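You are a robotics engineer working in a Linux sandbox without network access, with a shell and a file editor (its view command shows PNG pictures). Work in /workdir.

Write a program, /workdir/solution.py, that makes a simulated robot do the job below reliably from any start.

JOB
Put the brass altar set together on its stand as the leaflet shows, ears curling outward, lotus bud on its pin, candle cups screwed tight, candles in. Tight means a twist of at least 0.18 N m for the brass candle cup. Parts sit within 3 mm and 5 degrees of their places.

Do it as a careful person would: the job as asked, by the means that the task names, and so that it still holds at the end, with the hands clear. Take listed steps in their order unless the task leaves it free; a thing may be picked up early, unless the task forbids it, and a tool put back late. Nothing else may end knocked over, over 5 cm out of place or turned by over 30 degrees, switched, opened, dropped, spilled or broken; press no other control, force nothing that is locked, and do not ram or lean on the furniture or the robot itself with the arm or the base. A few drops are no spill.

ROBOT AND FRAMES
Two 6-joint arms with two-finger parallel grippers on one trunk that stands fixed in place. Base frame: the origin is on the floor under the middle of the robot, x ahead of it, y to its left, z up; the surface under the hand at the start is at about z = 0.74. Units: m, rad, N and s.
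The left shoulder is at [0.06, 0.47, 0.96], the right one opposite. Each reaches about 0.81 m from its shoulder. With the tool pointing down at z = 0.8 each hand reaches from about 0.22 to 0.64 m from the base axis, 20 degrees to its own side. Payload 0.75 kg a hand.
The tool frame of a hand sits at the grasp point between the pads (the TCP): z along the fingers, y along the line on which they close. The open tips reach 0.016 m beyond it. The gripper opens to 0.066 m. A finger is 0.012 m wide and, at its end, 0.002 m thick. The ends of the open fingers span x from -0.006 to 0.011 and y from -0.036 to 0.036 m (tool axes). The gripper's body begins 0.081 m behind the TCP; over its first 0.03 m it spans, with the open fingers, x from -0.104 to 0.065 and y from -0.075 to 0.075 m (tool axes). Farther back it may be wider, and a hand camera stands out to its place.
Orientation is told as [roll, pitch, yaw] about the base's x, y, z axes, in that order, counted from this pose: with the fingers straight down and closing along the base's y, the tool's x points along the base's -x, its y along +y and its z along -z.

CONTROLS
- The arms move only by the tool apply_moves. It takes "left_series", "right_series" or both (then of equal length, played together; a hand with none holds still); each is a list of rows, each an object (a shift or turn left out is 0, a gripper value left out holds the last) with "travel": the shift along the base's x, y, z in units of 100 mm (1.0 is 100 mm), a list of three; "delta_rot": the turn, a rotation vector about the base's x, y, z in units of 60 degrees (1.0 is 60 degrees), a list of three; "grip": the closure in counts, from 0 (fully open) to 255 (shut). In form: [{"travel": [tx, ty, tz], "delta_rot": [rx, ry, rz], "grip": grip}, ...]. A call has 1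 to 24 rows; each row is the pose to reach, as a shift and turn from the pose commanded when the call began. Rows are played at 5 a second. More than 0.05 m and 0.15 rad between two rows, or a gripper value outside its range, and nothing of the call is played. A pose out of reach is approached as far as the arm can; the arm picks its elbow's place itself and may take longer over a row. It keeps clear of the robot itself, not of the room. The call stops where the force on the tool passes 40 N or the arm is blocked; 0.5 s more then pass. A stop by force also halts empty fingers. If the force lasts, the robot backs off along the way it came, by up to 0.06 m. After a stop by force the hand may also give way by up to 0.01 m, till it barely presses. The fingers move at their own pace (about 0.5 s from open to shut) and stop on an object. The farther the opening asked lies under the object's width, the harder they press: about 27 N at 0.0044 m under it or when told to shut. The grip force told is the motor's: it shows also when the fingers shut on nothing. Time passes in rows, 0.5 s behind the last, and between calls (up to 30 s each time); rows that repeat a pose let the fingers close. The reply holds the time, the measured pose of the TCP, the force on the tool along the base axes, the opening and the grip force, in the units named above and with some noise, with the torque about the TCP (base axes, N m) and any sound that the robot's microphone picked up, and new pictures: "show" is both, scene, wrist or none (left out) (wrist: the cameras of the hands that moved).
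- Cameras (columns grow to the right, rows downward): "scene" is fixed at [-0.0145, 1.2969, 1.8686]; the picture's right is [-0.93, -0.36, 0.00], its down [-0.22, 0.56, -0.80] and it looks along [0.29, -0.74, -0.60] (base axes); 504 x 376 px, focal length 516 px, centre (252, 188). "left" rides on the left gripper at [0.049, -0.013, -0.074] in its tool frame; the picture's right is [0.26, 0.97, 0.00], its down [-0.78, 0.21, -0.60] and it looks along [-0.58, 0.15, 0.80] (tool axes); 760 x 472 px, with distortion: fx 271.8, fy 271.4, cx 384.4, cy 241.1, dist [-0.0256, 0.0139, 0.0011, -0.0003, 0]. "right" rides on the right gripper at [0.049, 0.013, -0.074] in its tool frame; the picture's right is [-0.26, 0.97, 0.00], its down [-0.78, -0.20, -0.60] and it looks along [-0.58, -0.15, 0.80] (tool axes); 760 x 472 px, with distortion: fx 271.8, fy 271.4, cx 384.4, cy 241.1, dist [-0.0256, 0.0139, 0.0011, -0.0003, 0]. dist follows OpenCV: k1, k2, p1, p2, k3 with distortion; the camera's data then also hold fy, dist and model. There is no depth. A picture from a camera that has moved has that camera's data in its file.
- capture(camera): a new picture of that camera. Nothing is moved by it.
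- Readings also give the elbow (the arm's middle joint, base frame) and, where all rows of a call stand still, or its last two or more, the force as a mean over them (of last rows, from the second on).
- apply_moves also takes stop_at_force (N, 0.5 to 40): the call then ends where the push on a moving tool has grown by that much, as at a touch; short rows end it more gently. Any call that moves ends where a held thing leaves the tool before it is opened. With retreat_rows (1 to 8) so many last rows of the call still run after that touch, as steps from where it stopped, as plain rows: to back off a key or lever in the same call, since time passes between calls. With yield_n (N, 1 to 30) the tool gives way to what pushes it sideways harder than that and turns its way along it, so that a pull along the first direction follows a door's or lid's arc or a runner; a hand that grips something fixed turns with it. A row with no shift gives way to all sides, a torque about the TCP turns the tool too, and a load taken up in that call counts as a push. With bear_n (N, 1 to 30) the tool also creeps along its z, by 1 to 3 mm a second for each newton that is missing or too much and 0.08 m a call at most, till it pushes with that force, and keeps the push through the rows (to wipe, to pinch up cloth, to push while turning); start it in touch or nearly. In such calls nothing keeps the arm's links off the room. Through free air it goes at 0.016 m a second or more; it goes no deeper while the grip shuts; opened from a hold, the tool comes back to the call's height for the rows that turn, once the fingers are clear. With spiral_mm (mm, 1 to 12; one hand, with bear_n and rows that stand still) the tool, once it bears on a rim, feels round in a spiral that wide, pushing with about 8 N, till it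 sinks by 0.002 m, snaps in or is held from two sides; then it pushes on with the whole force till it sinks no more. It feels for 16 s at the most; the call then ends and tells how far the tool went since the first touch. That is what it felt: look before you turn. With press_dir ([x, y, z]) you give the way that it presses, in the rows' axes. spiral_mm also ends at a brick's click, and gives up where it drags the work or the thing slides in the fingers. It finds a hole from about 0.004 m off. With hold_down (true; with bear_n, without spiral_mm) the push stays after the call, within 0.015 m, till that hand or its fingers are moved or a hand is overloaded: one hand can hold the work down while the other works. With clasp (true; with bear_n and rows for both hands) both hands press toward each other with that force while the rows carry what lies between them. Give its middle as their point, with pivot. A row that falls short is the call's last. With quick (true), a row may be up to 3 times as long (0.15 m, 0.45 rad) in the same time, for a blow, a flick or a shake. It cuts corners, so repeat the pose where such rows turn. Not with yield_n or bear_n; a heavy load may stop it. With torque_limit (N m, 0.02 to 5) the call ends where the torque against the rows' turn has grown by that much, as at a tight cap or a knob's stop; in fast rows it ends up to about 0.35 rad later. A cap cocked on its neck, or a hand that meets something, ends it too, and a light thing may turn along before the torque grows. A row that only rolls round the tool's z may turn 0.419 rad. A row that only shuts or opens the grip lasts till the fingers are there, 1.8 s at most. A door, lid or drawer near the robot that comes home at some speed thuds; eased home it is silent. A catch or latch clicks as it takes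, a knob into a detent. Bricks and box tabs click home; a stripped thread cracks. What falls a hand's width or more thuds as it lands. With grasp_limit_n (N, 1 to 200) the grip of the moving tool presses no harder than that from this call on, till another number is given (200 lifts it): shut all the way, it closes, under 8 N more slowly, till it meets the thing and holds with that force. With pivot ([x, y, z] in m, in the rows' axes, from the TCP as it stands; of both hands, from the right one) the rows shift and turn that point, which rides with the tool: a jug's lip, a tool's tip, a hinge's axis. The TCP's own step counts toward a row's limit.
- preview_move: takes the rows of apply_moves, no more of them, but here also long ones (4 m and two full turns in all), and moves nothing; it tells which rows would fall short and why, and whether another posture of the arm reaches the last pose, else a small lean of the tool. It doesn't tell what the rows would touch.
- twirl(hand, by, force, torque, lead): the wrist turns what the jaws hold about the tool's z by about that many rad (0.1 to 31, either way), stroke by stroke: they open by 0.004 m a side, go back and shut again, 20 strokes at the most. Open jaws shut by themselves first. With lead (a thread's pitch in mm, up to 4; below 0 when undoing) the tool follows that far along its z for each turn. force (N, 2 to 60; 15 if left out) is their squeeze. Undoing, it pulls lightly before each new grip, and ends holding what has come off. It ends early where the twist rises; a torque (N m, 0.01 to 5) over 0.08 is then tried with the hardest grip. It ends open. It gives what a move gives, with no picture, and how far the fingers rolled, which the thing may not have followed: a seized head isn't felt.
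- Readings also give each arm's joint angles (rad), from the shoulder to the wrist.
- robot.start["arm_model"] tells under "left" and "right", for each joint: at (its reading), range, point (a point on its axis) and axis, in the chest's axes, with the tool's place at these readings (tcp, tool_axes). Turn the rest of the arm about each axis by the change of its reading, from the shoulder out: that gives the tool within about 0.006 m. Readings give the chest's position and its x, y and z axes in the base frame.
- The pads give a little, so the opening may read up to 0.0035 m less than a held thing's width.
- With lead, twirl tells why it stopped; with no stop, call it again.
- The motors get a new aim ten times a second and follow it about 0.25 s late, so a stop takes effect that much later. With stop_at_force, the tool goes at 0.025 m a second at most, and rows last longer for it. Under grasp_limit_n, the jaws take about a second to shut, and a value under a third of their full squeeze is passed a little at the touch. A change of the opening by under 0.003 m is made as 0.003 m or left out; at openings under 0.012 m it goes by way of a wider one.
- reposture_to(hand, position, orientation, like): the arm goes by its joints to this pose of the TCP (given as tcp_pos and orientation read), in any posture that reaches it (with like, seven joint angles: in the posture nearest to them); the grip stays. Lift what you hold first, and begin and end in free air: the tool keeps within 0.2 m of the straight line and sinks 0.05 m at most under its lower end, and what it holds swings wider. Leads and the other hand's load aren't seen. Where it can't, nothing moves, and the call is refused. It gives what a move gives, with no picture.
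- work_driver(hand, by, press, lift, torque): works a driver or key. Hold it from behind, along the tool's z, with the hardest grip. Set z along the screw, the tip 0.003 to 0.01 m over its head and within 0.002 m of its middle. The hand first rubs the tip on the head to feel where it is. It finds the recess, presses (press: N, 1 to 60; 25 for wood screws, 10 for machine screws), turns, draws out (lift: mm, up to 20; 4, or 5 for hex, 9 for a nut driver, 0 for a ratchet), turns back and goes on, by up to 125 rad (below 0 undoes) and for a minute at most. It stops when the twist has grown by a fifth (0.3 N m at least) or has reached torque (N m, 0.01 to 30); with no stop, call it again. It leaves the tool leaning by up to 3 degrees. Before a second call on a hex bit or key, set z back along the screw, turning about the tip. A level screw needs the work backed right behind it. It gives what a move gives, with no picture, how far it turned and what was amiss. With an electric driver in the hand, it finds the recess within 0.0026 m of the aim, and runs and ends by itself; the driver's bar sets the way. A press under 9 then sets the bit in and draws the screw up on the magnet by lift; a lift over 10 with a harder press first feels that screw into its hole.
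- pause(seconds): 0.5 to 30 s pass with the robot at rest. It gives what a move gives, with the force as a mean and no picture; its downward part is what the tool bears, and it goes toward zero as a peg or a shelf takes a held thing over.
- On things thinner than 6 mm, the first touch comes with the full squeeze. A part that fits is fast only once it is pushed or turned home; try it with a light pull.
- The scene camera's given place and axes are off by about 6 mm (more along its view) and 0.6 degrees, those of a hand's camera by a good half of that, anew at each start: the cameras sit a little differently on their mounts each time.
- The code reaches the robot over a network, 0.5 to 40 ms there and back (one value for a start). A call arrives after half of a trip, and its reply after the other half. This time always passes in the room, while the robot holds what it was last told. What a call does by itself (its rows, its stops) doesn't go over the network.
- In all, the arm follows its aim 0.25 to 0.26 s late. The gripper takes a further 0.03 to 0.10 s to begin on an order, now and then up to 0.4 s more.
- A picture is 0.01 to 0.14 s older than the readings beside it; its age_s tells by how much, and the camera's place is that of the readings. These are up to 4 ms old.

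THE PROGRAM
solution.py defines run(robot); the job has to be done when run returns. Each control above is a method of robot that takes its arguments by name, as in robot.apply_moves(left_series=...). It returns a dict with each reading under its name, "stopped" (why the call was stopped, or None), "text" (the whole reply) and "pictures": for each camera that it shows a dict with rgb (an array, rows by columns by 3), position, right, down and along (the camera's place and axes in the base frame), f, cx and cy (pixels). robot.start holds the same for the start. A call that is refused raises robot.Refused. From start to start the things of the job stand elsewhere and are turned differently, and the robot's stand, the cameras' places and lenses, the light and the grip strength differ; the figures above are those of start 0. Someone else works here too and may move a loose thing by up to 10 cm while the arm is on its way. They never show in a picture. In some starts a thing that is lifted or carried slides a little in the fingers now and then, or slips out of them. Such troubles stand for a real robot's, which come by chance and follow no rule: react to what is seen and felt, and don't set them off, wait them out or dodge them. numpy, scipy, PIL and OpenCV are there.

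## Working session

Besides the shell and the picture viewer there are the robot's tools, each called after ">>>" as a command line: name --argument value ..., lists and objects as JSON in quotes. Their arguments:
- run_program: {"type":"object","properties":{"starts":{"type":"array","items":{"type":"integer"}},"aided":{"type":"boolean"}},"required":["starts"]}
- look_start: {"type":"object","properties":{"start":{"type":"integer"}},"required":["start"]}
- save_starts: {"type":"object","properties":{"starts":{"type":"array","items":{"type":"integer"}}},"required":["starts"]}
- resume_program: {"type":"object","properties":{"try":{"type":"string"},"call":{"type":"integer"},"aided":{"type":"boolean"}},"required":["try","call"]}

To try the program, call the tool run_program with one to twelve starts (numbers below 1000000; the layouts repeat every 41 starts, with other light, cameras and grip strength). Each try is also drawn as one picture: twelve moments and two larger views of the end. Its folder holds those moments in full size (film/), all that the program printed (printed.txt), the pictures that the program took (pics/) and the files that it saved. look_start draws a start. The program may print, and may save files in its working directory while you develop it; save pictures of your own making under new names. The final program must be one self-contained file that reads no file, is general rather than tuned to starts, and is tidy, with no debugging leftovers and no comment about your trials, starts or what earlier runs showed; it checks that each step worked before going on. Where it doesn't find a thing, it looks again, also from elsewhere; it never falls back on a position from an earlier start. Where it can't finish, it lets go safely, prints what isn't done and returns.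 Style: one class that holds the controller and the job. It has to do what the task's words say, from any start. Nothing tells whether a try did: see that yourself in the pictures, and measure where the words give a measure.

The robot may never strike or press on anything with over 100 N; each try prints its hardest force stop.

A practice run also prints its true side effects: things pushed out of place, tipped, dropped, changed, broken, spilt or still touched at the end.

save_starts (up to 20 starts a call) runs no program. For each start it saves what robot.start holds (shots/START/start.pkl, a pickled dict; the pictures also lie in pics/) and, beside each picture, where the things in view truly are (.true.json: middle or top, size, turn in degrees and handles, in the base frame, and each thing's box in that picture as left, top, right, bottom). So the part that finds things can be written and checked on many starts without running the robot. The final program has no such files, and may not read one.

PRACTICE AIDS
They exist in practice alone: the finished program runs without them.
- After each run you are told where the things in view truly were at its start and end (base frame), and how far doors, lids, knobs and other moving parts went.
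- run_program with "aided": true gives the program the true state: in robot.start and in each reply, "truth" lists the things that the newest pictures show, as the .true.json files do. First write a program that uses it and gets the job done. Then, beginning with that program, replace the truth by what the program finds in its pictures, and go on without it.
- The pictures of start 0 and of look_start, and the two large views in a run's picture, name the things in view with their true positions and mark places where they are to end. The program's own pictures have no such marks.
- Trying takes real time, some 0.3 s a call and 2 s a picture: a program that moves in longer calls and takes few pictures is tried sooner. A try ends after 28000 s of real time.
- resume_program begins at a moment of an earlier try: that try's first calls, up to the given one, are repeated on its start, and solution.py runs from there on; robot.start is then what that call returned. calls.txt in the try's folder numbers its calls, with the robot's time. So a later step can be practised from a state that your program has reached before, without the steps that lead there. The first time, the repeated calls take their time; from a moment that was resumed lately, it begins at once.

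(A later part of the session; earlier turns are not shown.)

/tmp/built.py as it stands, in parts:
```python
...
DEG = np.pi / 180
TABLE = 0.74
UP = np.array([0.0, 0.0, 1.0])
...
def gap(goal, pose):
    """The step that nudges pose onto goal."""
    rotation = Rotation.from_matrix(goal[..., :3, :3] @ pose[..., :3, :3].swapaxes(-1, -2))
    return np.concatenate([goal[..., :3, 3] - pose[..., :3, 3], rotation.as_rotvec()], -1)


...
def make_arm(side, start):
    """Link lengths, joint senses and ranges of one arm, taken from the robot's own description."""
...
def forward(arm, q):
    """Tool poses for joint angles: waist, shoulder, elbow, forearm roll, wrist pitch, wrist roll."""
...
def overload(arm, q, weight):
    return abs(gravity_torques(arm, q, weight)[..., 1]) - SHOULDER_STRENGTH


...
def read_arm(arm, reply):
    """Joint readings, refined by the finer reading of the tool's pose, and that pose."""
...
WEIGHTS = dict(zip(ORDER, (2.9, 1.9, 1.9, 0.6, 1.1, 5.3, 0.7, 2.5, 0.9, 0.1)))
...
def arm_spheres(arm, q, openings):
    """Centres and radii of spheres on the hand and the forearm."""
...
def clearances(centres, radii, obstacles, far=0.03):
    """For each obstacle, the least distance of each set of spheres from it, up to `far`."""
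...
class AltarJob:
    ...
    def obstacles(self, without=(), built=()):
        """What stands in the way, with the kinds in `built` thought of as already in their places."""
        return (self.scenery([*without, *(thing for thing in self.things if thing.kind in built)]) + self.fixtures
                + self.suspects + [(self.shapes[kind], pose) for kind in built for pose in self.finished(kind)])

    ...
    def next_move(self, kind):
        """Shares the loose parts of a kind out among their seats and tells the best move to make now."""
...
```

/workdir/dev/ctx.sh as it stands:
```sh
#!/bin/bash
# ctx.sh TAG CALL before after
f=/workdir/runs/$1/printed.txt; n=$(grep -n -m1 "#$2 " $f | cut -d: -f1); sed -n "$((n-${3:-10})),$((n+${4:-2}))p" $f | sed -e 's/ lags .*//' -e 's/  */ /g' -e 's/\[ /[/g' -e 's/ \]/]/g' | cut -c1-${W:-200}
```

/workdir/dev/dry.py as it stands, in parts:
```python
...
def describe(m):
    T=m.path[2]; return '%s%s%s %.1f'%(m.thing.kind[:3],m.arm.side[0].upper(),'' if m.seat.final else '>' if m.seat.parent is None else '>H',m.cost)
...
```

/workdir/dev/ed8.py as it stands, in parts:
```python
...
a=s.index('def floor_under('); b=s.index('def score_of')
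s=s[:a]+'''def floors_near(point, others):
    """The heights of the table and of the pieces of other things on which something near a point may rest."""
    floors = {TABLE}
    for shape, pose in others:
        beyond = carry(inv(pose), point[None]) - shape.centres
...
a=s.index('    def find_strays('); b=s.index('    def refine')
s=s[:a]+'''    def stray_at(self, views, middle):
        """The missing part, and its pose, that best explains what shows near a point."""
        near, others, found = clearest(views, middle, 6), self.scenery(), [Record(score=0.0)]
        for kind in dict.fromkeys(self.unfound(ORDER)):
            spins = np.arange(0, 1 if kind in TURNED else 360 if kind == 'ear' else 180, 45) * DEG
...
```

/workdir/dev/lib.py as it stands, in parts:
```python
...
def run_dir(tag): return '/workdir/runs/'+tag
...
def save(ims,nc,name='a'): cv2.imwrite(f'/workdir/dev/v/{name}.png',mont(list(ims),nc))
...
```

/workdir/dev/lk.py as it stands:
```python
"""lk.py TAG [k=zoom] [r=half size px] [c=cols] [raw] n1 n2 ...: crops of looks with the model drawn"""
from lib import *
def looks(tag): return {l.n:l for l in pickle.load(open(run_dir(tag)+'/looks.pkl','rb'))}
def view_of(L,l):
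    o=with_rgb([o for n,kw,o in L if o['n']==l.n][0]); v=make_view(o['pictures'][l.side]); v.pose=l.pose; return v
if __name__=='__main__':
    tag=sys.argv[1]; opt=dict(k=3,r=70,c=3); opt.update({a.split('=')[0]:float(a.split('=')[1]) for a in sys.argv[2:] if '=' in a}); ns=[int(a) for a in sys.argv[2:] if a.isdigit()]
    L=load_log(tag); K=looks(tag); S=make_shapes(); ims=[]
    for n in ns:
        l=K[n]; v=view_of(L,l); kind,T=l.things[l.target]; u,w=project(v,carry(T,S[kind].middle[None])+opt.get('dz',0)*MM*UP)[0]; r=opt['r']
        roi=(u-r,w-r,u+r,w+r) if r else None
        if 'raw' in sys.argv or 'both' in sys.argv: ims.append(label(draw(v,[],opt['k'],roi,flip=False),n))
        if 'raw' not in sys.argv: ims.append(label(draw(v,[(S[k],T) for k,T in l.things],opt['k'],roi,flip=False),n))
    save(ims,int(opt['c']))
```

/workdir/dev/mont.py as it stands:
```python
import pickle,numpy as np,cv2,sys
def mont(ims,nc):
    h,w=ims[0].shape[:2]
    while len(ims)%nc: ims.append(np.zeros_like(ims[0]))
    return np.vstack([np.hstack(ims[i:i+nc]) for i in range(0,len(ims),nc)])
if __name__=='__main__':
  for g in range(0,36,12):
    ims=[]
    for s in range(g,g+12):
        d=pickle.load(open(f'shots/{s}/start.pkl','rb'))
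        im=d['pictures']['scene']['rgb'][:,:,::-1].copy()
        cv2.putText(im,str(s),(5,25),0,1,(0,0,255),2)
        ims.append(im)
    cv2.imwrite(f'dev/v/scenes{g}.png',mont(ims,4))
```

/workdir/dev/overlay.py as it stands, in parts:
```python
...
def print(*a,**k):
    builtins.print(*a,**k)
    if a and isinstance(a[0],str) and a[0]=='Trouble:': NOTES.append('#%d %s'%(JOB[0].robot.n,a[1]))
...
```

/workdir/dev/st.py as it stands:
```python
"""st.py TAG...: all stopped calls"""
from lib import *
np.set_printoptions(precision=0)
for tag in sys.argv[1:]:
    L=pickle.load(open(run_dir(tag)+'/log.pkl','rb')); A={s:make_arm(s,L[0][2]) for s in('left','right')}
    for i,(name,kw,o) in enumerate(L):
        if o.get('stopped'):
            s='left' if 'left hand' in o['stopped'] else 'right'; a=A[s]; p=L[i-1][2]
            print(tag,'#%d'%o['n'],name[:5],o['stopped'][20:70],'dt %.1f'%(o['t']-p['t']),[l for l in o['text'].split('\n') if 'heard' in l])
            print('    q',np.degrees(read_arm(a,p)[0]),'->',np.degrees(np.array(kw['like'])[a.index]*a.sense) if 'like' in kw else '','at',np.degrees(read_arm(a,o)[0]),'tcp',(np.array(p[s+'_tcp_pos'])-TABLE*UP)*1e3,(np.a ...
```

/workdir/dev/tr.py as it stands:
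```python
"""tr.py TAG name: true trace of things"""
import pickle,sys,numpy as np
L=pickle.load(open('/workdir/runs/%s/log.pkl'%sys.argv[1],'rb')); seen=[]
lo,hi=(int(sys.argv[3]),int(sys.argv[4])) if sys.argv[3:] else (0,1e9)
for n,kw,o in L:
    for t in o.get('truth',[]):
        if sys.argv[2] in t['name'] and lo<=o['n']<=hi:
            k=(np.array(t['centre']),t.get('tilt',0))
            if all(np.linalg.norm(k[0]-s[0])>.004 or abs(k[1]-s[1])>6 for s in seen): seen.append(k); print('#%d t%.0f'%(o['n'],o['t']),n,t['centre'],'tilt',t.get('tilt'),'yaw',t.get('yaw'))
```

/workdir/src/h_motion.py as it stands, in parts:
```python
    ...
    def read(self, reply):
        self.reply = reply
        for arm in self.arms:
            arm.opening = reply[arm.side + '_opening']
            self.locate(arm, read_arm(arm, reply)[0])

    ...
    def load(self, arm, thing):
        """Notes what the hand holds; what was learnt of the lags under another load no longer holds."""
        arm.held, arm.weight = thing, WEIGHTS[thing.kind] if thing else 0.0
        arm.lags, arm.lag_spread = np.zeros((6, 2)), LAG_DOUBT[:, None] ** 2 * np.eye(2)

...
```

```bash
cd /workdir/dev; timeout 200 python3 st.py 038_start104 038_start92 038_start131 038_start86 038_start91 038_start118 038_start83 2>&1 | grep -v "#104[0-9]\|#11[67][0-9]" | awk '!/^    q/{p=1;print;next} p{print;p=0}' | cut -c1-220; grep "PICK\|SURVEY" ../runs/038_start104/printed.txt | sed -n 6,9p | cut -c1-300; cat dry.py rt.py
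```

```text
038_start104 #402 repos : the force on the tool passed its limit at 46 N ( dt 1.3 []
    q [  5.  49.  67.  17.  52. -62.] -> [ 19.  21.  70.   5.  61. -17.] at [ 16.  41.  70.   8.  58. -27.] tcp [ 637. -378.   57.] [ 590. -296.  106.] F [ 0. -1. -3.] op 57
038_start104 #931 repos : the arm was blocked; the commanded pose is now t dt 7.4 []
    q [ 64.  55.  52. -36.  53.  59.] -> [ 54.  44.  32. -29.  71.  44.] at [ 54.  54.  35. -29.  70.  43.] tcp [431.  65.  96.] [512.   3. 193.] F [ 1.  2. -4.] op 21
038_start104 #932 repos : the arm was blocked; the commanded pose is now t dt 11.6 []
    q [ 54.  54.  35. -29.  70.  43.] -> [ 58.  42.  67. -43.  47.  64.] at [ 57.  53.  58. -39.  54.  57.] tcp [512.   3. 193.] [489.  -7.  93.] F [-4. -8. -2.] op 21
038_start104 #1039 repos : the arm was blocked (forearm on something outsid dt 1.1 []
    q [ 27.  54. 103. -52. -81.  35.] -> [ 34.  67.  90. -46. -96.  23.] at [ 30.  60.  96. -49. -89.  29.] tcp [451. -94.  94.] [446. -72.  93.] F [ 2.  1. -2.] op 12
038_start92 #88 repos  the held thing left the tool; the commanded pose  dt 2.2 []
    q [ -72.   54.   63.   39.   72. -109.] -> [-61.  40.  69.  23.  63. -66.] at [-62.  42.  70.  25.  63. -71.] tcp [339.   4.  49.] [385.  22. 109.] F [-1.  1.  1.] op 0
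038_start92 #222 apply ght hand): the held thing left the tool; the comma dt 1.2 []
    q [ 12.  56.  75.  80. -23. -58.] ->  at [ 12.  55.  76.  81. -23. -59.] tcp [ 716. -407.   32.] [ 717. -406.   35.] F [2. 0. 0.] op 21
038_start92 #554 apply ft hand): the held thing left the tool; the comman dt 1.1 []
    q [-14.  41.  89. -37.  32.  70.] ->  at [-14.  41.  89. -37.  32.  70.] tcp [575. 274.  38.] [575. 275.  41.] F [-0. -0.  1.] op 0
038_start131 #500 repos  the held thing left the tool; the commanded pose  dt 2.0 []
    q [ -5.  47.  75.  13.  30. -22.] -> [-27.  25.  65.  -3.  58.   5.] at [-18.  34.  69.   3.  48.  -4.] tcp [668. 436.  50.] [641. 295. 198.] F [1. 3. 2.] op 0
038_start118 #217 apply ght hand): the held thing left the tool; the comma dt 0.9 []
    q [ 15.  42.  83.  45.  31. -72.] ->  at [ 15.  42.  83.  45.  31. -72.] tcp [ 612. -251.   69.] [ 612. -251.   70.] F [ 0.  1. -1.] op 0
038_start118 #552 repos : the held thing left the tool; the commanded pose dt 0.6 ['heard: thud']
    q [ 27.  22.  77.  10.  41. -14.] -> [37. 36. 64. -0. 38.  1.] at [ 27.  22.  76.  10.  41. -14.] tcp [ 579. -180.  277.] [ 578. -178.  278.] F [1. 0. 0.] op 0
038_start83 #749 repos  the held thing left the tool; the commanded pose  dt 1.7 []
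    q [-46.  33.  87.   1.  76.  55.] -> [-53.  32.  81.  15.  72.   9.] at [-53.  33.  82.  15.  72.  10.] tcp [352. 174.  98.] [375. 129. 119.] F [0. 1. 0.] op 0
PICK pan left at [668.8 281.9] cost 0.2 tilt 37 head -38 -> seat [579.8  86.4]
PICK pan right at [ 470.  -456.4] cost 0.4 tilt 22 head -53 -> seat [ 575.3 -183.6]
SURVEY 2 cpu 15: holder(389,-334) pot(429,92) lid(460,-100) ear(334,-200) ear(384,-403) candle(392,-296) candle(395,-253) pan(392,-511) cup(396,-14) cup(398,197) bud(346,70) neck(385,255) neck(678,-190)
PICK pan right at [ 392.1 -510.8] cost 0.6 tilt 22 head 67 -> seat [ 575.6 -183.5]
"""dry.py [layouts]: planner dry runs"""
from lib import *
import gzip
from multiprocessing import Pool
def load(n):
    job=AltarJob.__new__(AltarJob); vars(job).update(pickle.load(gzip.open(n if isinstance(n,str) else f'/workdir/dev/lay/{n}.pkl'))); job.shapes=make_shapes(); job.grasps={k:make_grasps(k) for k in ORDER}
    for t in job.things: t.shape=job.shapes[t.kind]; t.twist=0.
    job.stand.done=True
    for a in job.arms: job.load(a,None); a.opening=OPEN
    return job
def describe(m):
    T=m.path[2]; return '%s%s%s %.1f'%(m.thing.kind[:3],m.arm.side[0].upper(),'' if m.seat.final else '>' if m.seat.parent is None else '>H',m.cost)
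def mount(job,thing,seat): job.restate(thing,place_of(seat),doubt(1),seat.parent); thing.done=seat.final; thing.seat=seat
def dry(job,until=None,quiet=4):
    out=[]
    for m in filter(None,map(job.early_move,[t for t in job.things if t.kind in ORDER and not t.done])): out.append('early '+describe(m)); mount(job,m.thing,m.seat)
    for kind in ORDER:
        if kind==until: break
        for _ in range(7):
            if not job.seats(kind): break
            try: m=job.next_move(kind)
            except RuntimeError as e:
                m=Record(thing=[t for t in job.things if t.kind==kind and not t.done][0],seat=job.seats(kind)[0]); out.append('FAIL %s%s'%(kind,(place_of(m.thing)[:2,3]-job.stand.local[:2,3]).round(3)))
            else:
                if m.cost>quiet or not m.seat.final: out.append(describe(m))
            mount(job,m.thing,m.seat)
            if kind=='cup' and m.thing.done:
                s=job.best_stroke(m.thing)
                if s.cost>7: out.append('stroke %.0f h%.0f'%(s.cost,np.degrees(s.half)))
    return out
def one(n):
    job=load(n); t=time.time(); o=dry(job); return '%d %s %ds: '%(n,job.stand.local[:2,3],time.time()-t)+' | '.join(o)
LAY=sorted(int(os.path.basename(f)[:-4]) for f in glob.glob('/workdir/dev/lay/*.pkl'))
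if __name__=='__main__':
    for r in Pool(2).imap(one,[int(a) for a in sys.argv[1:]] or LAY): print(r,flush=True)
"""rt.py layouts: routes in a dry run"""
from dry import *
def go(job,arm,q,out,tag):
    calls=[0]; room=job.room
    def counted(*a): calls[0]+=1; return room(*a)
    job.room=counted; t=time.process_time(); way=job.route(arm,q); t=time.process_time()-t; del job.room
    pts=np.vstack([arm.q,way]); Q=np.vstack([np.linspace(a,b,20) for a,b in zip(pts,pts[1:])]); g=job.room(arm,Q)[0]
    h=np.degrees((np.maximum(-np.diff(Q[:,1]),0)*(overload(arm,Q[1:],arm.weight)>0)).sum())
    out.append((t,'%s n%d z%s g%.0f/%.0f%s'%(tag,calls[0],'-'.join('%.0f'%z for z in (true_pose(arm,pts)[:,2,3]-TABLE)*100),g.min()*1e3,min(g[0],g[-1])*1e3,' HOIST %.1f'%h if h>.3 else ''),bool(arm.held))); job.locate(arm,q)
def one(n):
    job=load(n); out=[]
    for kind in ORDER:
        while job.seats(kind):
            m=job.next_move(kind); a=m.arm
            for o in job.arms:
                if o is not a and abs(o.q-PARK).max()>.1: go(job,o,PARK,out,'park')
            go(job,a,joints_for(a,m.path[0],joints_for(a,m.path[2])),out,'to '+kind)
            job.locate(a,joints_for(a,m.path[2],a.q)); job.restate(m.thing,place_of(m.thing),IN_HAND,a); job.load(a,m.thing); a.opening=job.grasps[kind].widths[m.grasp]
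            job.locate(a,sparing_joints(a,m.path[5:])[0]); c,p=job.release_path(a,m.seat)
            go(job,a,joints_for(a,p[5],joints_for(a,p[2])),out,describe(m))
            job.load(a,None); mount(job,m.thing,m.seat); a.opening=open_for(a.opening); job.locate(a,joints_for(a,p[0],a.q))
    return '%d cpu %.0f max %.1f: '%(n,sum(o[0] for o in out),max(o[0] for o in out))+' | '.join(o[1] for o in out if o[2] or o[0]>1.5)
if __name__=='__main__':
    for r in Pool(2).imap(one,[int(a) for a in sys.argv[1:]]): print(r,flush=True)
```

```bash
cd /workdir/dev; cat > t72.py <<'E'
from lib import *
np.set_printoptions(precision=1)
L=pickle.load(open(run_dir('038_start104')+'/log.pkl','rb')); a=make_arm('right',L[0][2])
for q0,q1,w in [([5,49,67,17,52,-62],[19,21,70,5,61,-17],1.9),([64,55,52,-36,53,59],[54,44,32,-29,71,44],5.3),([54,54,35,-29,70,43],[58,42,67,-43,47,64],5.3),([-72,54,63,39,72,-109],[-61,40,69,23,63,-66],2.9),([-5,47,75,13,30,-22],[-27,25,65,-3,58,5],1.1)]:
    Q=np.linspace(q0,q1,8)*DEG; print(overload(a,Q,w)); print(((forward(a,Q)[:,:3,3]-TABLE*UP)*1e3).round().astype(int).tolist())
for n,kw,o in L:
    if o['n'] in(402,): print(o['text'])
E
python3 t72.py; python3 tr.py 038_start104 "" 395 415
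```

```text
[-1.  -1.1 -1.3 -1.4 -1.7 -2.  -2.3 -2.6]
[[633, -374, 51], [634, -357, 87], [631, -341, 123], [626, -326, 159], [618, -311, 195], [608, -297, 230], [596, -285, 264], [582, -274, 298]]
[2.  2.  2.  2.  2.  1.8 1.7 1.5]
[[427, 68, 97], [443, 63, 129], [459, 57, 162], [473, 49, 194], [485, 39, 227], [496, 27, 259], [506, 13, 291], [513, -2, 323]]
[2.1 2.  1.9 1.8 1.7 1.5 1.3 1.1]
[[515, 1, 191], [512, 3, 187], [509, 4, 183], [504, 5, 179], [498, 5, 175], [491, 6, 170], [484, 6, 166], [474, 5, 160]]
[-0.6 -0.6 -0.7 -0.7 -0.7 -0.8 -0.9 -0.9]
[[338, -940, 52], [346, -938, 62], [353, -936, 72], [361, -933, 83], [368, -930, 94], [375, -928, 105], [382, -925, 117], [390, -921, 130]]
[-1.6 -1.6 -1.7 -1.8 -1.9 -2.1 -2.3 -2.6]
[[669, -501, 48], [670, -536, 83], [667, -573, 119], [658, -609, 155], [645, -645, 191], [628, -680, 226], [605, -713, 262], [579, -744, 298]]
t: 494.7
left_tcp_pos: [0.4059, 0.4694, 1.1019]
left_orientation: [-0.002, -0.342, 0.0]
left_contact_force: [1.4, 0.4, 0.6]
left_torque: [-0.05, 0.05, -0.02]
left_opening: 0.0659
left_finger_force: 0.1
left_joint angles: [0.002, -0.262, 0.0, 1.749, 0.002, 1.312, 0.0]
left_elbow: [0.0402, 0.4701, 1.2649]
right_tcp_pos: [0.59, -0.2961, 0.8457]
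right_orientation: [0.035, -0.218, 0.679]
right_contact_force: [0.1, -1.3, -3.1]
right_torque: [0.04, 0.09, 0.03]
right_opening: 0.0573
right_finger_force: 22.7
right_joint angles: [0.276, 0.71, 0.0, 1.229, 0.136, 1.021, -0.469]
right_elbow: [0.2922, -0.4049, 1.149]
chest position: [-0.0001, -0.0001, 0.9601]
chest axes: [[1.0, -0.0001, 0.0], [0.0001, 1.0, 0.0], [0.0, 0.0, 1.0]]
stops so far: 1, the hardest at 46 N
stopped (right hand): the force on the tool passed its limit at 46 N (the readings are from after the stop); the commanded pose is now the measured one
#395 t486 apply_moves [0.581, 0.095, 0.791] tilt 0 yaw 88.0
#395 t486 apply_moves [0.58, -0.175, 0.828] tilt 0 yaw -86.0
#395 t486 apply_moves [0.58, 0.094, 0.858] tilt 0 yaw -41.0
#395 t486 apply_moves [0.382, 0.261, 0.752] tilt 0 yaw 77.0
#395 t486 apply_moves [0.4, -0.247, 0.775] tilt 0 yaw -93.0
#395 t486 apply_moves [0.334, -0.177, 0.748] tilt 90 yaw 152.0
#395 t486 apply_moves [0.58, -0.175, 0.791] tilt 0 yaw -129.0
#395 t486 apply_moves [0.581, 0.094, 0.828] tilt 0 yaw 82.0
#395 t486 apply_moves [0.401, -0.505, 0.747] tilt 0 yaw -109.0
#395 t486 apply_moves [0.683, -0.18, 0.752] tilt 0 yaw -22.0
#395 t486 apply_moves [0.397, -0.291, 0.775] tilt 0 yaw -93.0
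#395 t486 apply_moves [0.391, -0.41, 0.774] tilt 3 yaw -93.0
#395 t486 apply_moves [0.429, 0.099, 0.777] tilt 0 yaw -77.0
#395 t486 apply_moves [0.463, -0.093, 0.765] tilt 0 yaw -93.0
#395 t486 apply_moves [0.347, 0.075, 0.758] tilt 0 yaw -147.0
#395 t486 apply_moves [0.396, 0.203, 0.757] tilt 0 yaw -110.0
#397 t488 apply_moves [0.399, -0.506, 0.762] tilt 1 yaw -109.0
#398 t489 apply_moves [0.401, -0.506, 0.778] tilt 0 yaw -109.0
#400 t492 reposture_to [0.536, -0.463, 0.779] tilt 3 yaw -115.0
#401 t493 reposture_to [0.635, -0.375, 0.778] tilt 5 yaw -123.0
#402 t495 reposture_to [0.587, -0.299, 0.827] tilt 14 yaw -141.0
#403 t496 reposture_to [0.59, -0.407, 0.782] tilt 14 yaw -142.0
#404 t498 reposture_to [0.448, -0.14, 0.855] tilt 7 yaw -128.0
#405 t499 reposture_to [0.461, 0.009, 0.782] tilt 0 yaw -116.0
#406 t500 apply_moves [0.46, 0.007, 0.773] tilt 0 yaw -115.0
#407 t501 apply_moves [0.462, 0.007, 0.767] tilt 0 yaw -116.0
#408 t502 apply_moves [0.463, 0.008, 0.761] tilt 1 yaw -115.0
#409 t502 apply_moves [0.461, 0.006, 0.754] tilt 0 yaw -116.0
#410 t503 apply_moves [0.46, 0.005, 0.75] tilt 0 yaw -115.0
#411 t504 apply_moves [0.463, 0.008, 0.751] tilt 1 yaw -115.0
```

```bash
cd /workdir/dev; cat > t73.py <<'E'
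from lib import *
import re
np.set_printoptions(precision=1)
R=[]
for d in sorted(glob.glob('/workdir/runs/03[78]*/log.pkl')):
    L=pickle.load(open(d,'rb')); A={s:make_arm(s,L[0][2]) for s in('left','right')}
    P=open(d.replace('log.pkl','printed.txt')).read(); W={}; kind=None
    for l in P.split('\n'):
        if l.startswith('PICK'): kind=l.split()[1]
        m=re.search(r'#(\d+)',l)
        if m: W[int(m.group(1))]=kind
    for i,(name,kw,o) in enumerate(L):
        if name=='reposture_to' and L[i-1][0]=='reposture_to':
            s=kw['hand']; a=A[s]; p=L[i-1][2]; q0=read_arm(a,p)[0]; q1=np.array(kw['like'])[a.index]*a.sense
            w=WEIGHTS[W[o['n']]] if p[s+'_finger_force']>5 else 0
            R.append((o['t']-p['t'],*np.degrees(q1-q0),overload(a,q0,w),overload(a,q1,w),norm(gap(forward(a,q1),forward(a,q0))[:3])*100,bool(o['stopped']),int(d.split('start')[1].split('/')[0]),o['n']))
R=np.array(R); np.save('/tmp/sw.npy',R); m=abs(R[:,1:7]).max(1)
for lo in range(0,50,10): k=(m>lo)&(m<=lo+10); print(lo,k.sum(),np.percentile(R[k,0],[5,50,95]))
K=R[(R[:,2]<-15)]; K=K[np.argsort(-K[:,7])]; print(K[:32])
E
python3 t73.py
```

```text
0 25 [0.8 0.9 1.3]
10 158 [0.9 1.  1.3]
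20 336 [1.1 1.2 1.3]
30 365 [1.1 1.3 1.5]
40 429 [1.2 1.4 1.7]
[[   1.3   -6.   -15.1   19.6   -9.9  -26.3    7.5    0.3   -0.8    5.8    0.   104.   934. ]
 [   1.4  -22.1  -37.2   32.8   -5.4  -28.6   10.7   -0.1   -2.2   32.2    0.   118.   624. ]
 [   1.5   -7.2  -22.5   24.5   20.3  -34.4  -33.7   -0.3   -1.3    6.7    0.   131.   116. ]
 [   1.5   39.9  -31.7   39.1   20.   -22.     1.4   -0.4   -4.    34.9    0.    92.   224. ]
 [   1.2   -0.2  -22.4   24.6    0.3   -4.4    0.5   -0.6   -1.9   10.9    0.    88.   392. ]
 [   1.2   -1.9  -15.2   10.4  -12.9  -21.1   27.2   -0.6   -1.2   14.     0.   104.   250. ]
 [   1.3   14.7  -28.1    4.   -12.4    9.    45.5   -1.    -2.7   26.9    1.   104.   402. ]
 [   1.4    8.   -16.3   14.8  -29.3   -8.5   48.4   -1.1   -1.9    6.8    0.   104.   563. ]
 [   1.5   -6.8  -22.7   24.7   20.9  -35.6  -34.1   -1.1   -2.8   10.8    0.   131.   117. ]
 [   1.2   -3.6  -21.2   20.5    2.5   -1.3   -4.8   -1.1   -2.7   11.9    0.    83.   430. ]
 [   1.4    6.7  -20.8   32.9   -2.5  -14.7    7.3   -1.5   -3.4   10.1    0.    91.   395. ]
 [   1.3  -30.1  -32.3   27.    28.    12.6  -44.5   -1.6   -4.4   34.9    0.    86.   974. ]
 [   1.3    5.4  -18.5   26.7   -1.1  -11.2    4.1   -1.6   -3.7    9.9    0.    95.   316. ]
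 [   1.3  -21.6  -32.7   21.     5.3   16.4   -7.9   -1.7   -4.4   30.2    0.    83.   377. ]
 [   1.4   35.5  -17.8   13.9   -4.6   -7.8   23.6   -1.7   -3.    32.3    0.   104.   404. ]
 [   1.4   -0.4  -20.9   31.4   -0.6  -12.7    0.6   -1.8   -3.8    9.4    0.    88.   393. ]
 [   1.3    7.8  -16.1   14.8  -29.7   -7.7   47.8   -1.8   -2.9    8.7    0.   104.   564. ]
 [   1.3   24.3  -29.    20.9   -9.1   25.     9.6   -1.9   -4.6   32.     0.    90.   836. ]
 [   1.4   -0.1  -15.9   -8.8   30.3   -4.7  -36.5   -2.    -2.6   17.3    0.   131.    60. ]
 [   1.3   14.3  -18.7   27.6   11.4   -6.2  -15.3   -2.    -3.9   19.7    0.   131.  1376. ]
 [   1.3  -18.9  -19.4   28.9   -9.8  -20.4   33.7   -2.1   -4.    21.6    0.    83.   618. ]
 [   1.1    8.2  -20.3    7.4   -2.9   -0.8   25.8   -2.1   -3.8   14.2    0.    88.   111. ]
 [   1.3  -20.5  -21.6    4.6   22.9   19.7  -40.5   -2.2   -4.    21.7    0.    84.   772. ]
 [   1.4  -27.4  -30.5   17.4   31.4    7.1  -45.2   -2.2   -4.8   28.7    0.    90.   414. ]
 [   1.3  -25.4  -28.4   16.9   19.8   17.2  -25.2   -2.2   -4.8   30.4    0.    86.   152. ]
 [   1.3   10.   -18.1   27.2   15.8   -7.3  -24.    -2.3   -4.2   16.     0.    88.   351. ]
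 [   1.3  -26.5  -17.3  -19.5  -21.    28.1   24.8   -2.3   -2.5   36.7    0.   118.   551. ]
 [   1.3  -24.9  -30.    25.4   24.1   -4.7  -41.9   -2.3   -4.9   22.6    0.   104.   285. ]
 [   1.2   23.9  -27.    18.1  -17.1   20.7   21.5   -2.3   -4.9   29.7    0.    86.   520. ]
 [   1.1   18.1  -16.6   -6.2   16.5   15.2  -19.5   -2.3   -2.8   27.     0.    86.   447. ]
 [   1.4  -13.9  -35.1   21.8   -9.5  -14.8  -38.1   -2.4   -4.8   21.7    0.    90.  1202. ]
 [   1.3  -27.   -29.3   16.    30.7    9.3  -43.4   -2.4   -4.9   28.6    0.   131.   264. ]]
```

```bash
cd /workdir/dev; sed -i "s/^    job.stand.done=True$/    job.stand.done=True; job.suspects=[]; vars(job).setdefault('fallen',set())/" dry.py; cat > t74.py <<'E'
from dry import *
import resource
np.set_printoptions(precision=1)
ck=sorted(int(os.path.basename(f)[:-4]) for f in glob.glob(run_dir('038_start104')+'/ck/*.pkl')); print(ck)
job=load(run_dir('038_start104')+'/ck/%d.pkl'%ck[-1]); a=job.arms[1]
for q in ([20,41,115,-57,-67,47],[27,54,103,-52,-81,35],[30,60,96,-49,-89,29],[34,67,90,-46,-96,23]):
    c,r=arm_spheres(a,np.array([q])*DEG,np.array([.012])); g=clearances(c,r,job.obstacles(),.05)[:,0]; print(g.min()*1e3,(job.things+[None]*3)[g.argmin()].kind,((c[0,:,2]-r).min()-TABLE)*1e3)
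print('rss',resource.getrusage(0).ru_maxrss/1e3)
job=load(run_dir('038_start125')+'/ck/89.pkl'); t=time.time(); print(describe(job.next_move('bell')),time.time()-t)
print('rss',resource.getrusage(0).ru_maxrss/1e3)
E
python3 t74.py; grep "PICK pot" ../runs/038_start104/printed.txt
```

```text
[38, 89, 175, 230, 283, 341, 386, 459, 502, 547, 591, 624, 744, 784, 916, 983, 1019]
-13.077962502134557 candle 37.071926331435414
-26.487175313837625 candle -0.6385713736334342
-23.428474145378026 holder -10.630335908644817
-45.0 holder -42.85027074783543
rss 107.668
belL 2.2 1.9792733192443848
rss 473.564
PICK pot right at [428.6  92.4] cost 8.5 tilt 40 head 12 -> seat [577.5 -48.5]
PICK pot right at [396.7   0.5] cost 5.8 tilt 40 head 18 -> seat [577.6 -48.3]
```

```bash
cd /workdir/dev; grep "PICK\|SURVEY\|Trouble" ../runs/038_start118/printed.txt | sed 's/holder.*\(pan([-0-9,]*)\)/\1/' | tail -n +7 | cut -c1-150; W=170 ./ctx.sh 038_start118 472 62 0 | grep -v "swing"; python3 tr.py 038_start118 pan 540 900
```

```text
SURVEY 2 cpu 55: pan(693,237) cup(406,218) cup(666,309) bud(660,-187) neck(362,95) neck(492,-187) vase(620,-255)
PICK vase right at [ 620.3 -255.4] cost 0.3 tilt 37 head 51 -> seat [581.1 -76.8]
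PICK pan right at [ 553.5 -356.3] cost 0.5 tilt 37 head 76 -> seat [581.2 -76.9]
Trouble: the pan does not go in
SURVEY 3 cpu 14: pan(692,237) cup(404,216) cup(665,308) bud(660,-187) neck(361,93) neck(492,-189)
PICK pan right at [366.4  50.1] cost 0.3 tilt 37 head 90 -> seat [580.7 -77.7]
Trouble: the pan has slipped
SURVEY 4 cpu 63: pan(759,-396)
PICK pan left at [692.  236.8] cost 3.5 tilt 30 head -15 -> seat [580.7 192.3]
Trouble: no way found to bring the next pan to its place
SURVEY 5 cpu 15: pan(759,-396) cup(404,216) cup(665,308) bud(660,-187) neck(361,93) neck(492,-189)
Trouble: no way found to bring the next pan to its place
SURVEY 6 cpu 14: pan(759,-396) cup(404,216) cup(665,308) bud(660,-187) neck(361,93) neck(492,-189)
Trouble: no way found to bring the next pan to its place
SURVEY 7 cpu 15: pan(759,-396) cup(404,216) cup(665,308) bud(660,-187) neck(361,93) neck(492,-189)
Trouble: no way found to bring the next pan to its place
SURVEY 8 cpu 15: pan(759,-396) cup(404,216) cup(665,308) bud(660,-187) neck(361,93) neck(492,-189)
Trouble: no way found to bring the next pan to its place
SURVEY 9 cpu 19: pan(753,-394) cup(405,216) cup(664,308) bud(660,-187) neck(361,93) neck(492,-189)
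PICK pan right at [ 752.7 -394. ] cost 1.4 tilt 58 head -15 -> seat [580.6 -77.8]
Trouble: the pan is not where it was
 glide #359 z 166.9 err [1.6 1.3 11.7 0.6 -1. -0.1] F [-3.7 -3.5 11.2]
 glide #361 z 171.1 err [0.5 0.1 2.7 -0. -0. -0.1] F [-0.8 -0.3 1.5]
 glide #362 z 168.1 err [0.4 -0.1 4.2 -0.1 -0.1 -0.1] F [-3.4 -3.6 8.2]
 glide #363 z 165.1 err [0.5 -0.1 7.1 0.1 -0.2 -0.2] F [-6.2 -5.6 12.3]
 glide #364 z 162.1 err [0.6 -0.1 10. 0.1 -0.2 -0.2] F [-10.7 -7.9 12.6]
 look #375 pan sup 0.65 n324 sur 1.6 step [-5.8 -3.7 2.2 -8.8 9.8 -0.6] | stand 0.69 0.4 | at [575.6 -80.1 152.5] lean 12.2 true [580. -75.] z[143. 174.] tilt 12 yaw 75.0
 glide #376 z 201.9 err [-0.3 -0.1 -0.2 -0. 0.3 0.2] F [0.7 0.2 -3.7]
 look #377 pan sup 0.67 n326 sur 1.1 step [0.7 0.5 -0.3 0.7 -0.5 0.1] | stand 0.69 0.5 | at [575.4 -80.3 182.9] lean 12.5 true [580. -75.] z[173. 204.] tilt 12 yaw 74.0 
 look #380 pan sup 0.53 n324 sur 0.9 step [0.1 -0.1 0.1 0.3 0.2 0.6] | stand 0.69 0.8 | at [578.1 -74.9 180.2] lean 0.8 true [580. -69.] z[179. 194.] tilt 0 yaw 97.0 
 glide #381 z 189.7 err [-1.1 2.1 -0.1 0.3 -0.1 0.4] F [0.7 1. -0.5]
 look #382 pan sup 0.55 n325 sur 0.9 step [0.1 -0.2 0. 0.1 0.2 0.7] | stand 0.71 1.1 | at [580.2 -74.8 170.7] lean 0.5 true [583. -69.] z[169. 185.] tilt 1 yaw 96.0 
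 glide #383 z 182.7 err [0.3 -0.9 0.6 0.2 0.1 -0.3] F [0.9 -1.3 0.1]
 glide #384 z 180.3 err [0.6 -1. 0.9 -0. 0. -0.3] F [-2.4 -1.6 -0.1]
 glide #385 z 177.3 err [1. 0.4 3.8 0.5 -0.3 -0.1] F [0.3 0. 2.8]
 glide #386 z 174.3 err [1.7 1. 6.8 0.8 -0.5 -0.2] F [-0.5 -1. 5.1]
 glide #387 z 171.3 err [2. 1.1 9.6 0.6 -0.6 -0.3] F [-1.9 -1.5 7.8]
 glide #388 z 168.3 err [2.8 1.7 12.9 1. -0.8 -0.4] F [-2.6 -2.5 9.1]
 look #399 pan sup 0.56 n325 sur 1.7 step [-0. -0.3 0. -0.6 0.6 0.6] | stand 0.71 0.6 | at [580.3 -76.9 162.2] lean 0.3 true [583. -71.] z[161. 176.] tilt 1 yaw 96.0 
 glide #400 z 199.7 err [0.2 0.4 -0.4 -0. -0.1 0.1] F [0. -0.4 -3.9]
 look #401 pan sup 0.55 n327 sur 1.0 step [-0.1 -0.5 0.1 -0.4 0.4 0.6] | stand 0.67 0.8 | at [581.5 -77.3 181.8] lean 0.9 true [584. -71.] z[180. 196.] tilt 0 yaw 96.0 
 look #403 pan sup 0.55 n324 sur 0.4 step [0. -0.1 0.1 -0.1 0. 0.5] | stand 0.67 0.4 | at [581.5 -76.8 180.5] lean 0.3 true [584. -70.] z[178. 194.] tilt 1 yaw 102.0 
 glide #404 z 189.5 err [-0.5 0.2 -0.7 0.1 -0.2 0.2] F [-6. -2.9 -0.2]
 look #405 pan sup 0.54 n323 sur 0.6 step [0.1 -0.2 0. 0.1 0.1 0.4] | stand 0.68 0.6 | at [581.1 -77.2 170.1] lean 0.2 true [583. -70.] z[168. 184.] tilt 1 yaw 106.0 
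 glide #406 z 182.4 err [0.4 -0.2 1.2 0.1 0.1 0.3] F [0.2 0.2 0.9]
 glide #407 z 182.4 err [1.2 -0.6 -0.9 0.3 0.2 -0.3] F [6.3 3.1 -2.6]
 glide #408 z 182.4 err [-0.9 -0.2 -1.3 -0. 0.3 0.1] F [3.4 1.9 -2.5]
 glide #409 z 178.1 err [1.7 0.2 2.8 0.4 -0.2 -0.4] F [-2.3 -2.6 5.6]
 glide #410 z 175.1 err [2. 0.8 5.8 0.6 -0.5 -0.2] F [-0.6 -1.2 5.3]
 glide #411 z 172.1 err [2.5 0.8 9. 0.7 -0.5 -0.4] F [-2.6 -2.5 8.2]
 glide #412 z 169.1 err [3.4 1.7 11.6 1.3 -0.8 -0.7] F [0.2 -0.9 8.7]
 look #423 pan sup 0.47 n274 sur 3.6 step [-0.1 -0.8 0. -1.7 0.8 -0.1] | stand 0.70 0.2 | at [580.2 -77.2 162.2] lean 0.8 true [582. -70.] z[160. 177.] tilt 2 yaw 106.0 
 glide #424 z 199.4 err [0.5 0. 0.9 -0.4 -0.3 0.1] F [1.1 -0.1 -4.1]
 look #425 pan sup 0.45 n227 sur 1.4 step [-0.1 -0.7 0. -1.2 0.8 0.1] | stand 0.67 0.6 | at [582.2 -78. 183.9] lean 2.5 true [584. -70.] z[181. 198.] tilt 2 yaw 106.0 
 look #427 pan sup 0.44 n229 sur 2.3 step [-0.5 -1.6 0.1 -0.1 -0.2 0.] | stand 0.67 1.1 | at [581.4 -78. 180.7] lean 0.2 true [582. -68.] z[179. 196.] tilt 1 yaw 116.0 
 glide #428 z 189.2 err [-0.5 0.3 1.3 0.2 0.1 -0.1] F [8.2 4. -1.8]
 look #429 pan sup 0.47 n220 sur 1.4 step [-0.3 -1. 0.1 -0. 0.1 -0.] | stand 0.65 0.4 | at [580. -77.3 172.1] lean 0.4 true [582. -67.] z[170. 187.] tilt 1 yaw 112.0 
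 glide #430 z 182.1 err [0.7 0. 2.2 0.1 -0.6 0.] F [-1.6 -1.5 -1.2]
 glide #431 z 182.1 err [-0.3 -1. -1.2 -0.5 0.1 -0.1] F [-5. -2.7 -1.2]
 glide #432 z 182.1 err [0.2 -0.1 1. -0.2 0.1 -0.1] F [-4.6 -1.9 -0.7]
 glide #433 z 180.1 err [0.5 0.1 0.9 0.1 -0.5 0.1] F [0.2 -1.3 0.1]
 glide #434 z 177.1 err [0.5 0.4 3.1 0.2 -0.4 0.] F [0.9 0.5 2.7]
 glide #435 z 174.1 err [0.8 0.6 6.1 0.5 -0.3 -0.] F [-0.9 -0.7 4.3]
 glide #436 z 171.1 err [1. 1. 9.2 0.8 -0.3 -0.1] F [-1.6 -2.2 5.7]
 glide #437 z 168.1 err [1.2 1.5 11.3 1. -0.9 0.1] F [0.1 -0.3 8.6]
 look #448 pan sup 0.34 n104 sur 4.6 step [-0.2 -0.4 0.9 -1.9 0.2 -0.1] | stand 0.69 0.6 | at [578.5 -75.4 161.7] lean 0.9 true [580. -65.] z[158. 178.] tilt 4 yaw 113.0 
 glide #449 z 199.1 err [0.8 -0.3 0.8 -0.2 -0.5 0.4] F [1. 0.2 -3.6]
 look #450 pan sup 0.62 n87 sur 1.7 step [-0.7 3.5 -0.3 -5.5 0.4 -4.2] | stand 0.64 0.9 | at [581.4 -74.5 181.7] lean 6.7 true [584. -67.] z[178. 198.] tilt 4 yaw 113.0 
 look #452 pan sup 0.58 n103 sur 1.0 step [-0.3 -2.1 0.3 0.7 -0.1 -0.3] | stand 0.65 0.6 | at [581.7 -79.2 181.6] lean 0.9 true [583. -70.] z[179. 198.] tilt 3 yaw 121.0 
 glide #453 z 188.2 err [-0.5 0.8 0.1 -0.1 -0.5 0.] F [-4.5 -2.8 -1.3]
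 look #454 pan sup 0.57 n104 sur 0.6 step [-0.1 -0.8 0.2 0.4 -0. 0.1] | stand 0.66 0.6 | at [580.7 -76.9 171.2] lean 0.5 true [582. -67.] z[169. 186.] tilt 2 yaw 121.0 
 glide #455 z 181.0 err [0.8 -0. 0.2 -0.2 -0.1 0.] F [-6.8 -2.6 -0.8]
 glide #456 z 178.2 err [-0.7 0.7 1.7 0.4 0. 0.3] F [2.8 1.2 -0.5]
 glide #457 z 175.2 err [-0.6 1. 4.4 0.6 0. 0.1] F [-1.1 -1.2 6.3]
 glide #458 z 172.2 err [-0.6 1. 7.4 0.6 -0. 0.2] F [-2.2 -1.8 6.4]
 glide #459 z 169.2 err [-0.4 1.4 10.6 0.7 -0.3 0.2] F [-1.7 -1.6 6.7]
 look #470 pan sup 0.51 n91 sur 0.9 step [0.1 -0.2 0.1 0.7 -0.1 -1.1] | stand 0.69 0.6 | at [577.6 -77.1 162.6] lean 1.1 true [579. -67.] z[160. 177.] tilt 1 yaw 122.0 
 glide #471 z 198.0 err [-1. 0.5 1.8 0.2 -0. 0.2] F [0.5 0.7 -4.5]
 look #472 pan sup 0.52 n103 sur 1.1 step [-0.1 -0.4 0.5 1.3 -0.2 0.4] | stand 0.67 0.4 | at [580.1 -76.9 183.5] lean 2.0 true [582. -67.] z[181. 197.] tilt 1 yaw 121.0 
#540 t653 apply_moves [0.692, 0.24, 0.747] tilt 0 yaw 170.0
#540 t653 apply_moves [0.366, 0.053, 0.747] tilt 0 yaw 114.0
#547 t660 apply_moves [0.367, 0.053, 0.763] tilt 1 yaw 114.0
#548 t661 apply_moves [0.367, 0.053, 0.771] tilt 2 yaw 111.0
#550 t663 reposture_to [0.376, 0.006, 0.771] tilt 4 yaw 88.0
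#551 t665 reposture_to [0.584, -0.181, 0.885] tilt 4 yaw 58.0
#552 t665 reposture_to [0.746, -0.383, 0.757] tilt 165 yaw 12.0
```

```bash
cd /workdir/dev; W=170 ./ctx.sh 038_start118 359 16 0; grep "swing #37[89]\|swing #402\|swing #426\|swing #451" ../runs/038_start118/printed.txt; python3 tr.py 038_start118 vase 340 400; python3 lk.py 038_start118 k=1.2 r=0 c=2 352 377 382 429 && echo ok
```

```text
 glide #343 z 52.2 err [-0.5 -0.3 0. -0.1 0.1 -0.1] F [4.9 0.2 -3.8]
 look #344 pan sup 0.60 n337 sur 0.5 step [-0.3 -0.6 0.3 0.1 0.1 -0.] | stand | at [553.3 -357.5 31.3] lean 0.3 true [552. -356.] z[31. 46.] tilt 0 yaw 110.0 
 swing #345 right q [13 33 88 30 41 -62] miss [-0.1 0. 0. 0. 0.2 0.1]
 swing #346 right q [28 27 82 10 34 -15] miss [0.1 -0.1 -0.1 -0.7 0.2 0.8]
 swing #347 right q [37 38 63 0 41 1] miss [-0.4 -0.1 0.1 0.6 -0.5 -0.7]
 look #348 pan sup 0.62 n343 sur 0.7 step [-0.3 -0. -0.2 -0.1 0.5 0.1] | stand 0.69 0.7 | at [578.3 -77.2 179.7] lean 0.8 true [579. -74.] z[179. 195.] tilt 0 yaw 72.0 
 glide #349 z 191.9 err [1.3 -1.7 0.3 0.2 -0. -0.4] F [1.3 1.2 0.6]
 look #350 pan sup 0.63 n343 sur 0.2 step [-0.1 0. -0. 0. 0.1 -0.1] | stand 0.70 1.0 | at [582.6 -78.6 170.8] lean 0.2 true [583. -76.] z[170. 186.] tilt 1 yaw 72.0 
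 glide #351 z 184.9 err [0.8 -1.3 0.1 -0.1 -0.1 0.3] F [0.9 0.3 0.5]
 glide #352 z 184.9 err [1.5 -1.9 -0.4 -0. -0.1 -0.2] F [1.4 1.2 -0.8]
 glide #353 z 184.9 err [1.1 -1. -0. 0.1 -0.1 -0.1] F [3.5 2. -2.1]
 glide #354 z 181.9 err [0.2 -0.8 -0.5 -0. -0.1 -0.2] F [0.7 0.5 1.]
 glide #355 z 178.9 err [-0.3 -0.4 1.2 -0.1 -0. -0.2] F [-2.7 -2.9 2.4]
 glide #356 z 175.9 err [0.3 0.1 3.9 0.1 -0.3 -0.2] F [-4.2 -4.1 7.1]
 glide #357 z 172.9 err [1.2 0.9 6.1 0.4 -0.7 -0.2] F [-1.4 -1.7 7.2]
 glide #358 z 169.9 err [1.2 0.9 9.1 0.5 -0.8 -0.2] F [-4.8 -3.7 7.4]
 glide #359 z 166.9 err [1.6 1.3 11.7 0.6 -1. -0.1] F [-3.7 -3.5 11.2]
    swing #378 right q [ 27  27  83  11  33 -16] miss [ 0.2 -0.1  0.3 -0.1 -0.1  0.4]
    swing #379 right q [ 30  37  71  43  34 -57] miss [-0.3 -0.1  0.1  0.7 -0.5 -0.7]
    swing #402 right q [ 29  39  69  48  38 -65] miss [-0.1 -0.   0.1  0.6  0.2 -0.6]
    swing #426 right q [ 26  44  60  54  52 -79] miss [ 0.  -0.1  0.1 -0.   0.1 -0.1]
    swing #451 right q [ 23  47  59  64  56 -89] miss [ 0.   0.1 -0.1  0.2  0.1  0.3]
#340 t427 apply_moves [0.581, -0.075, 0.828] tilt 0 yaw -175.0
#340 t427 apply_moves [0.581, 0.195, 0.828] tilt 0 yaw -110.0Traceback (most recent call last):
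  File "/workdir/dev/lk.py", line 10, in <module>
    l=K[n]; v=view_of(L,l); kind,T=l.things[l.target]; u,w=project(v,carry(T,S[kind].middle[None])+opt.get('dz',0)*MM*UP)[0]; r=opt['r']
      ~^^^
KeyError: 352
```

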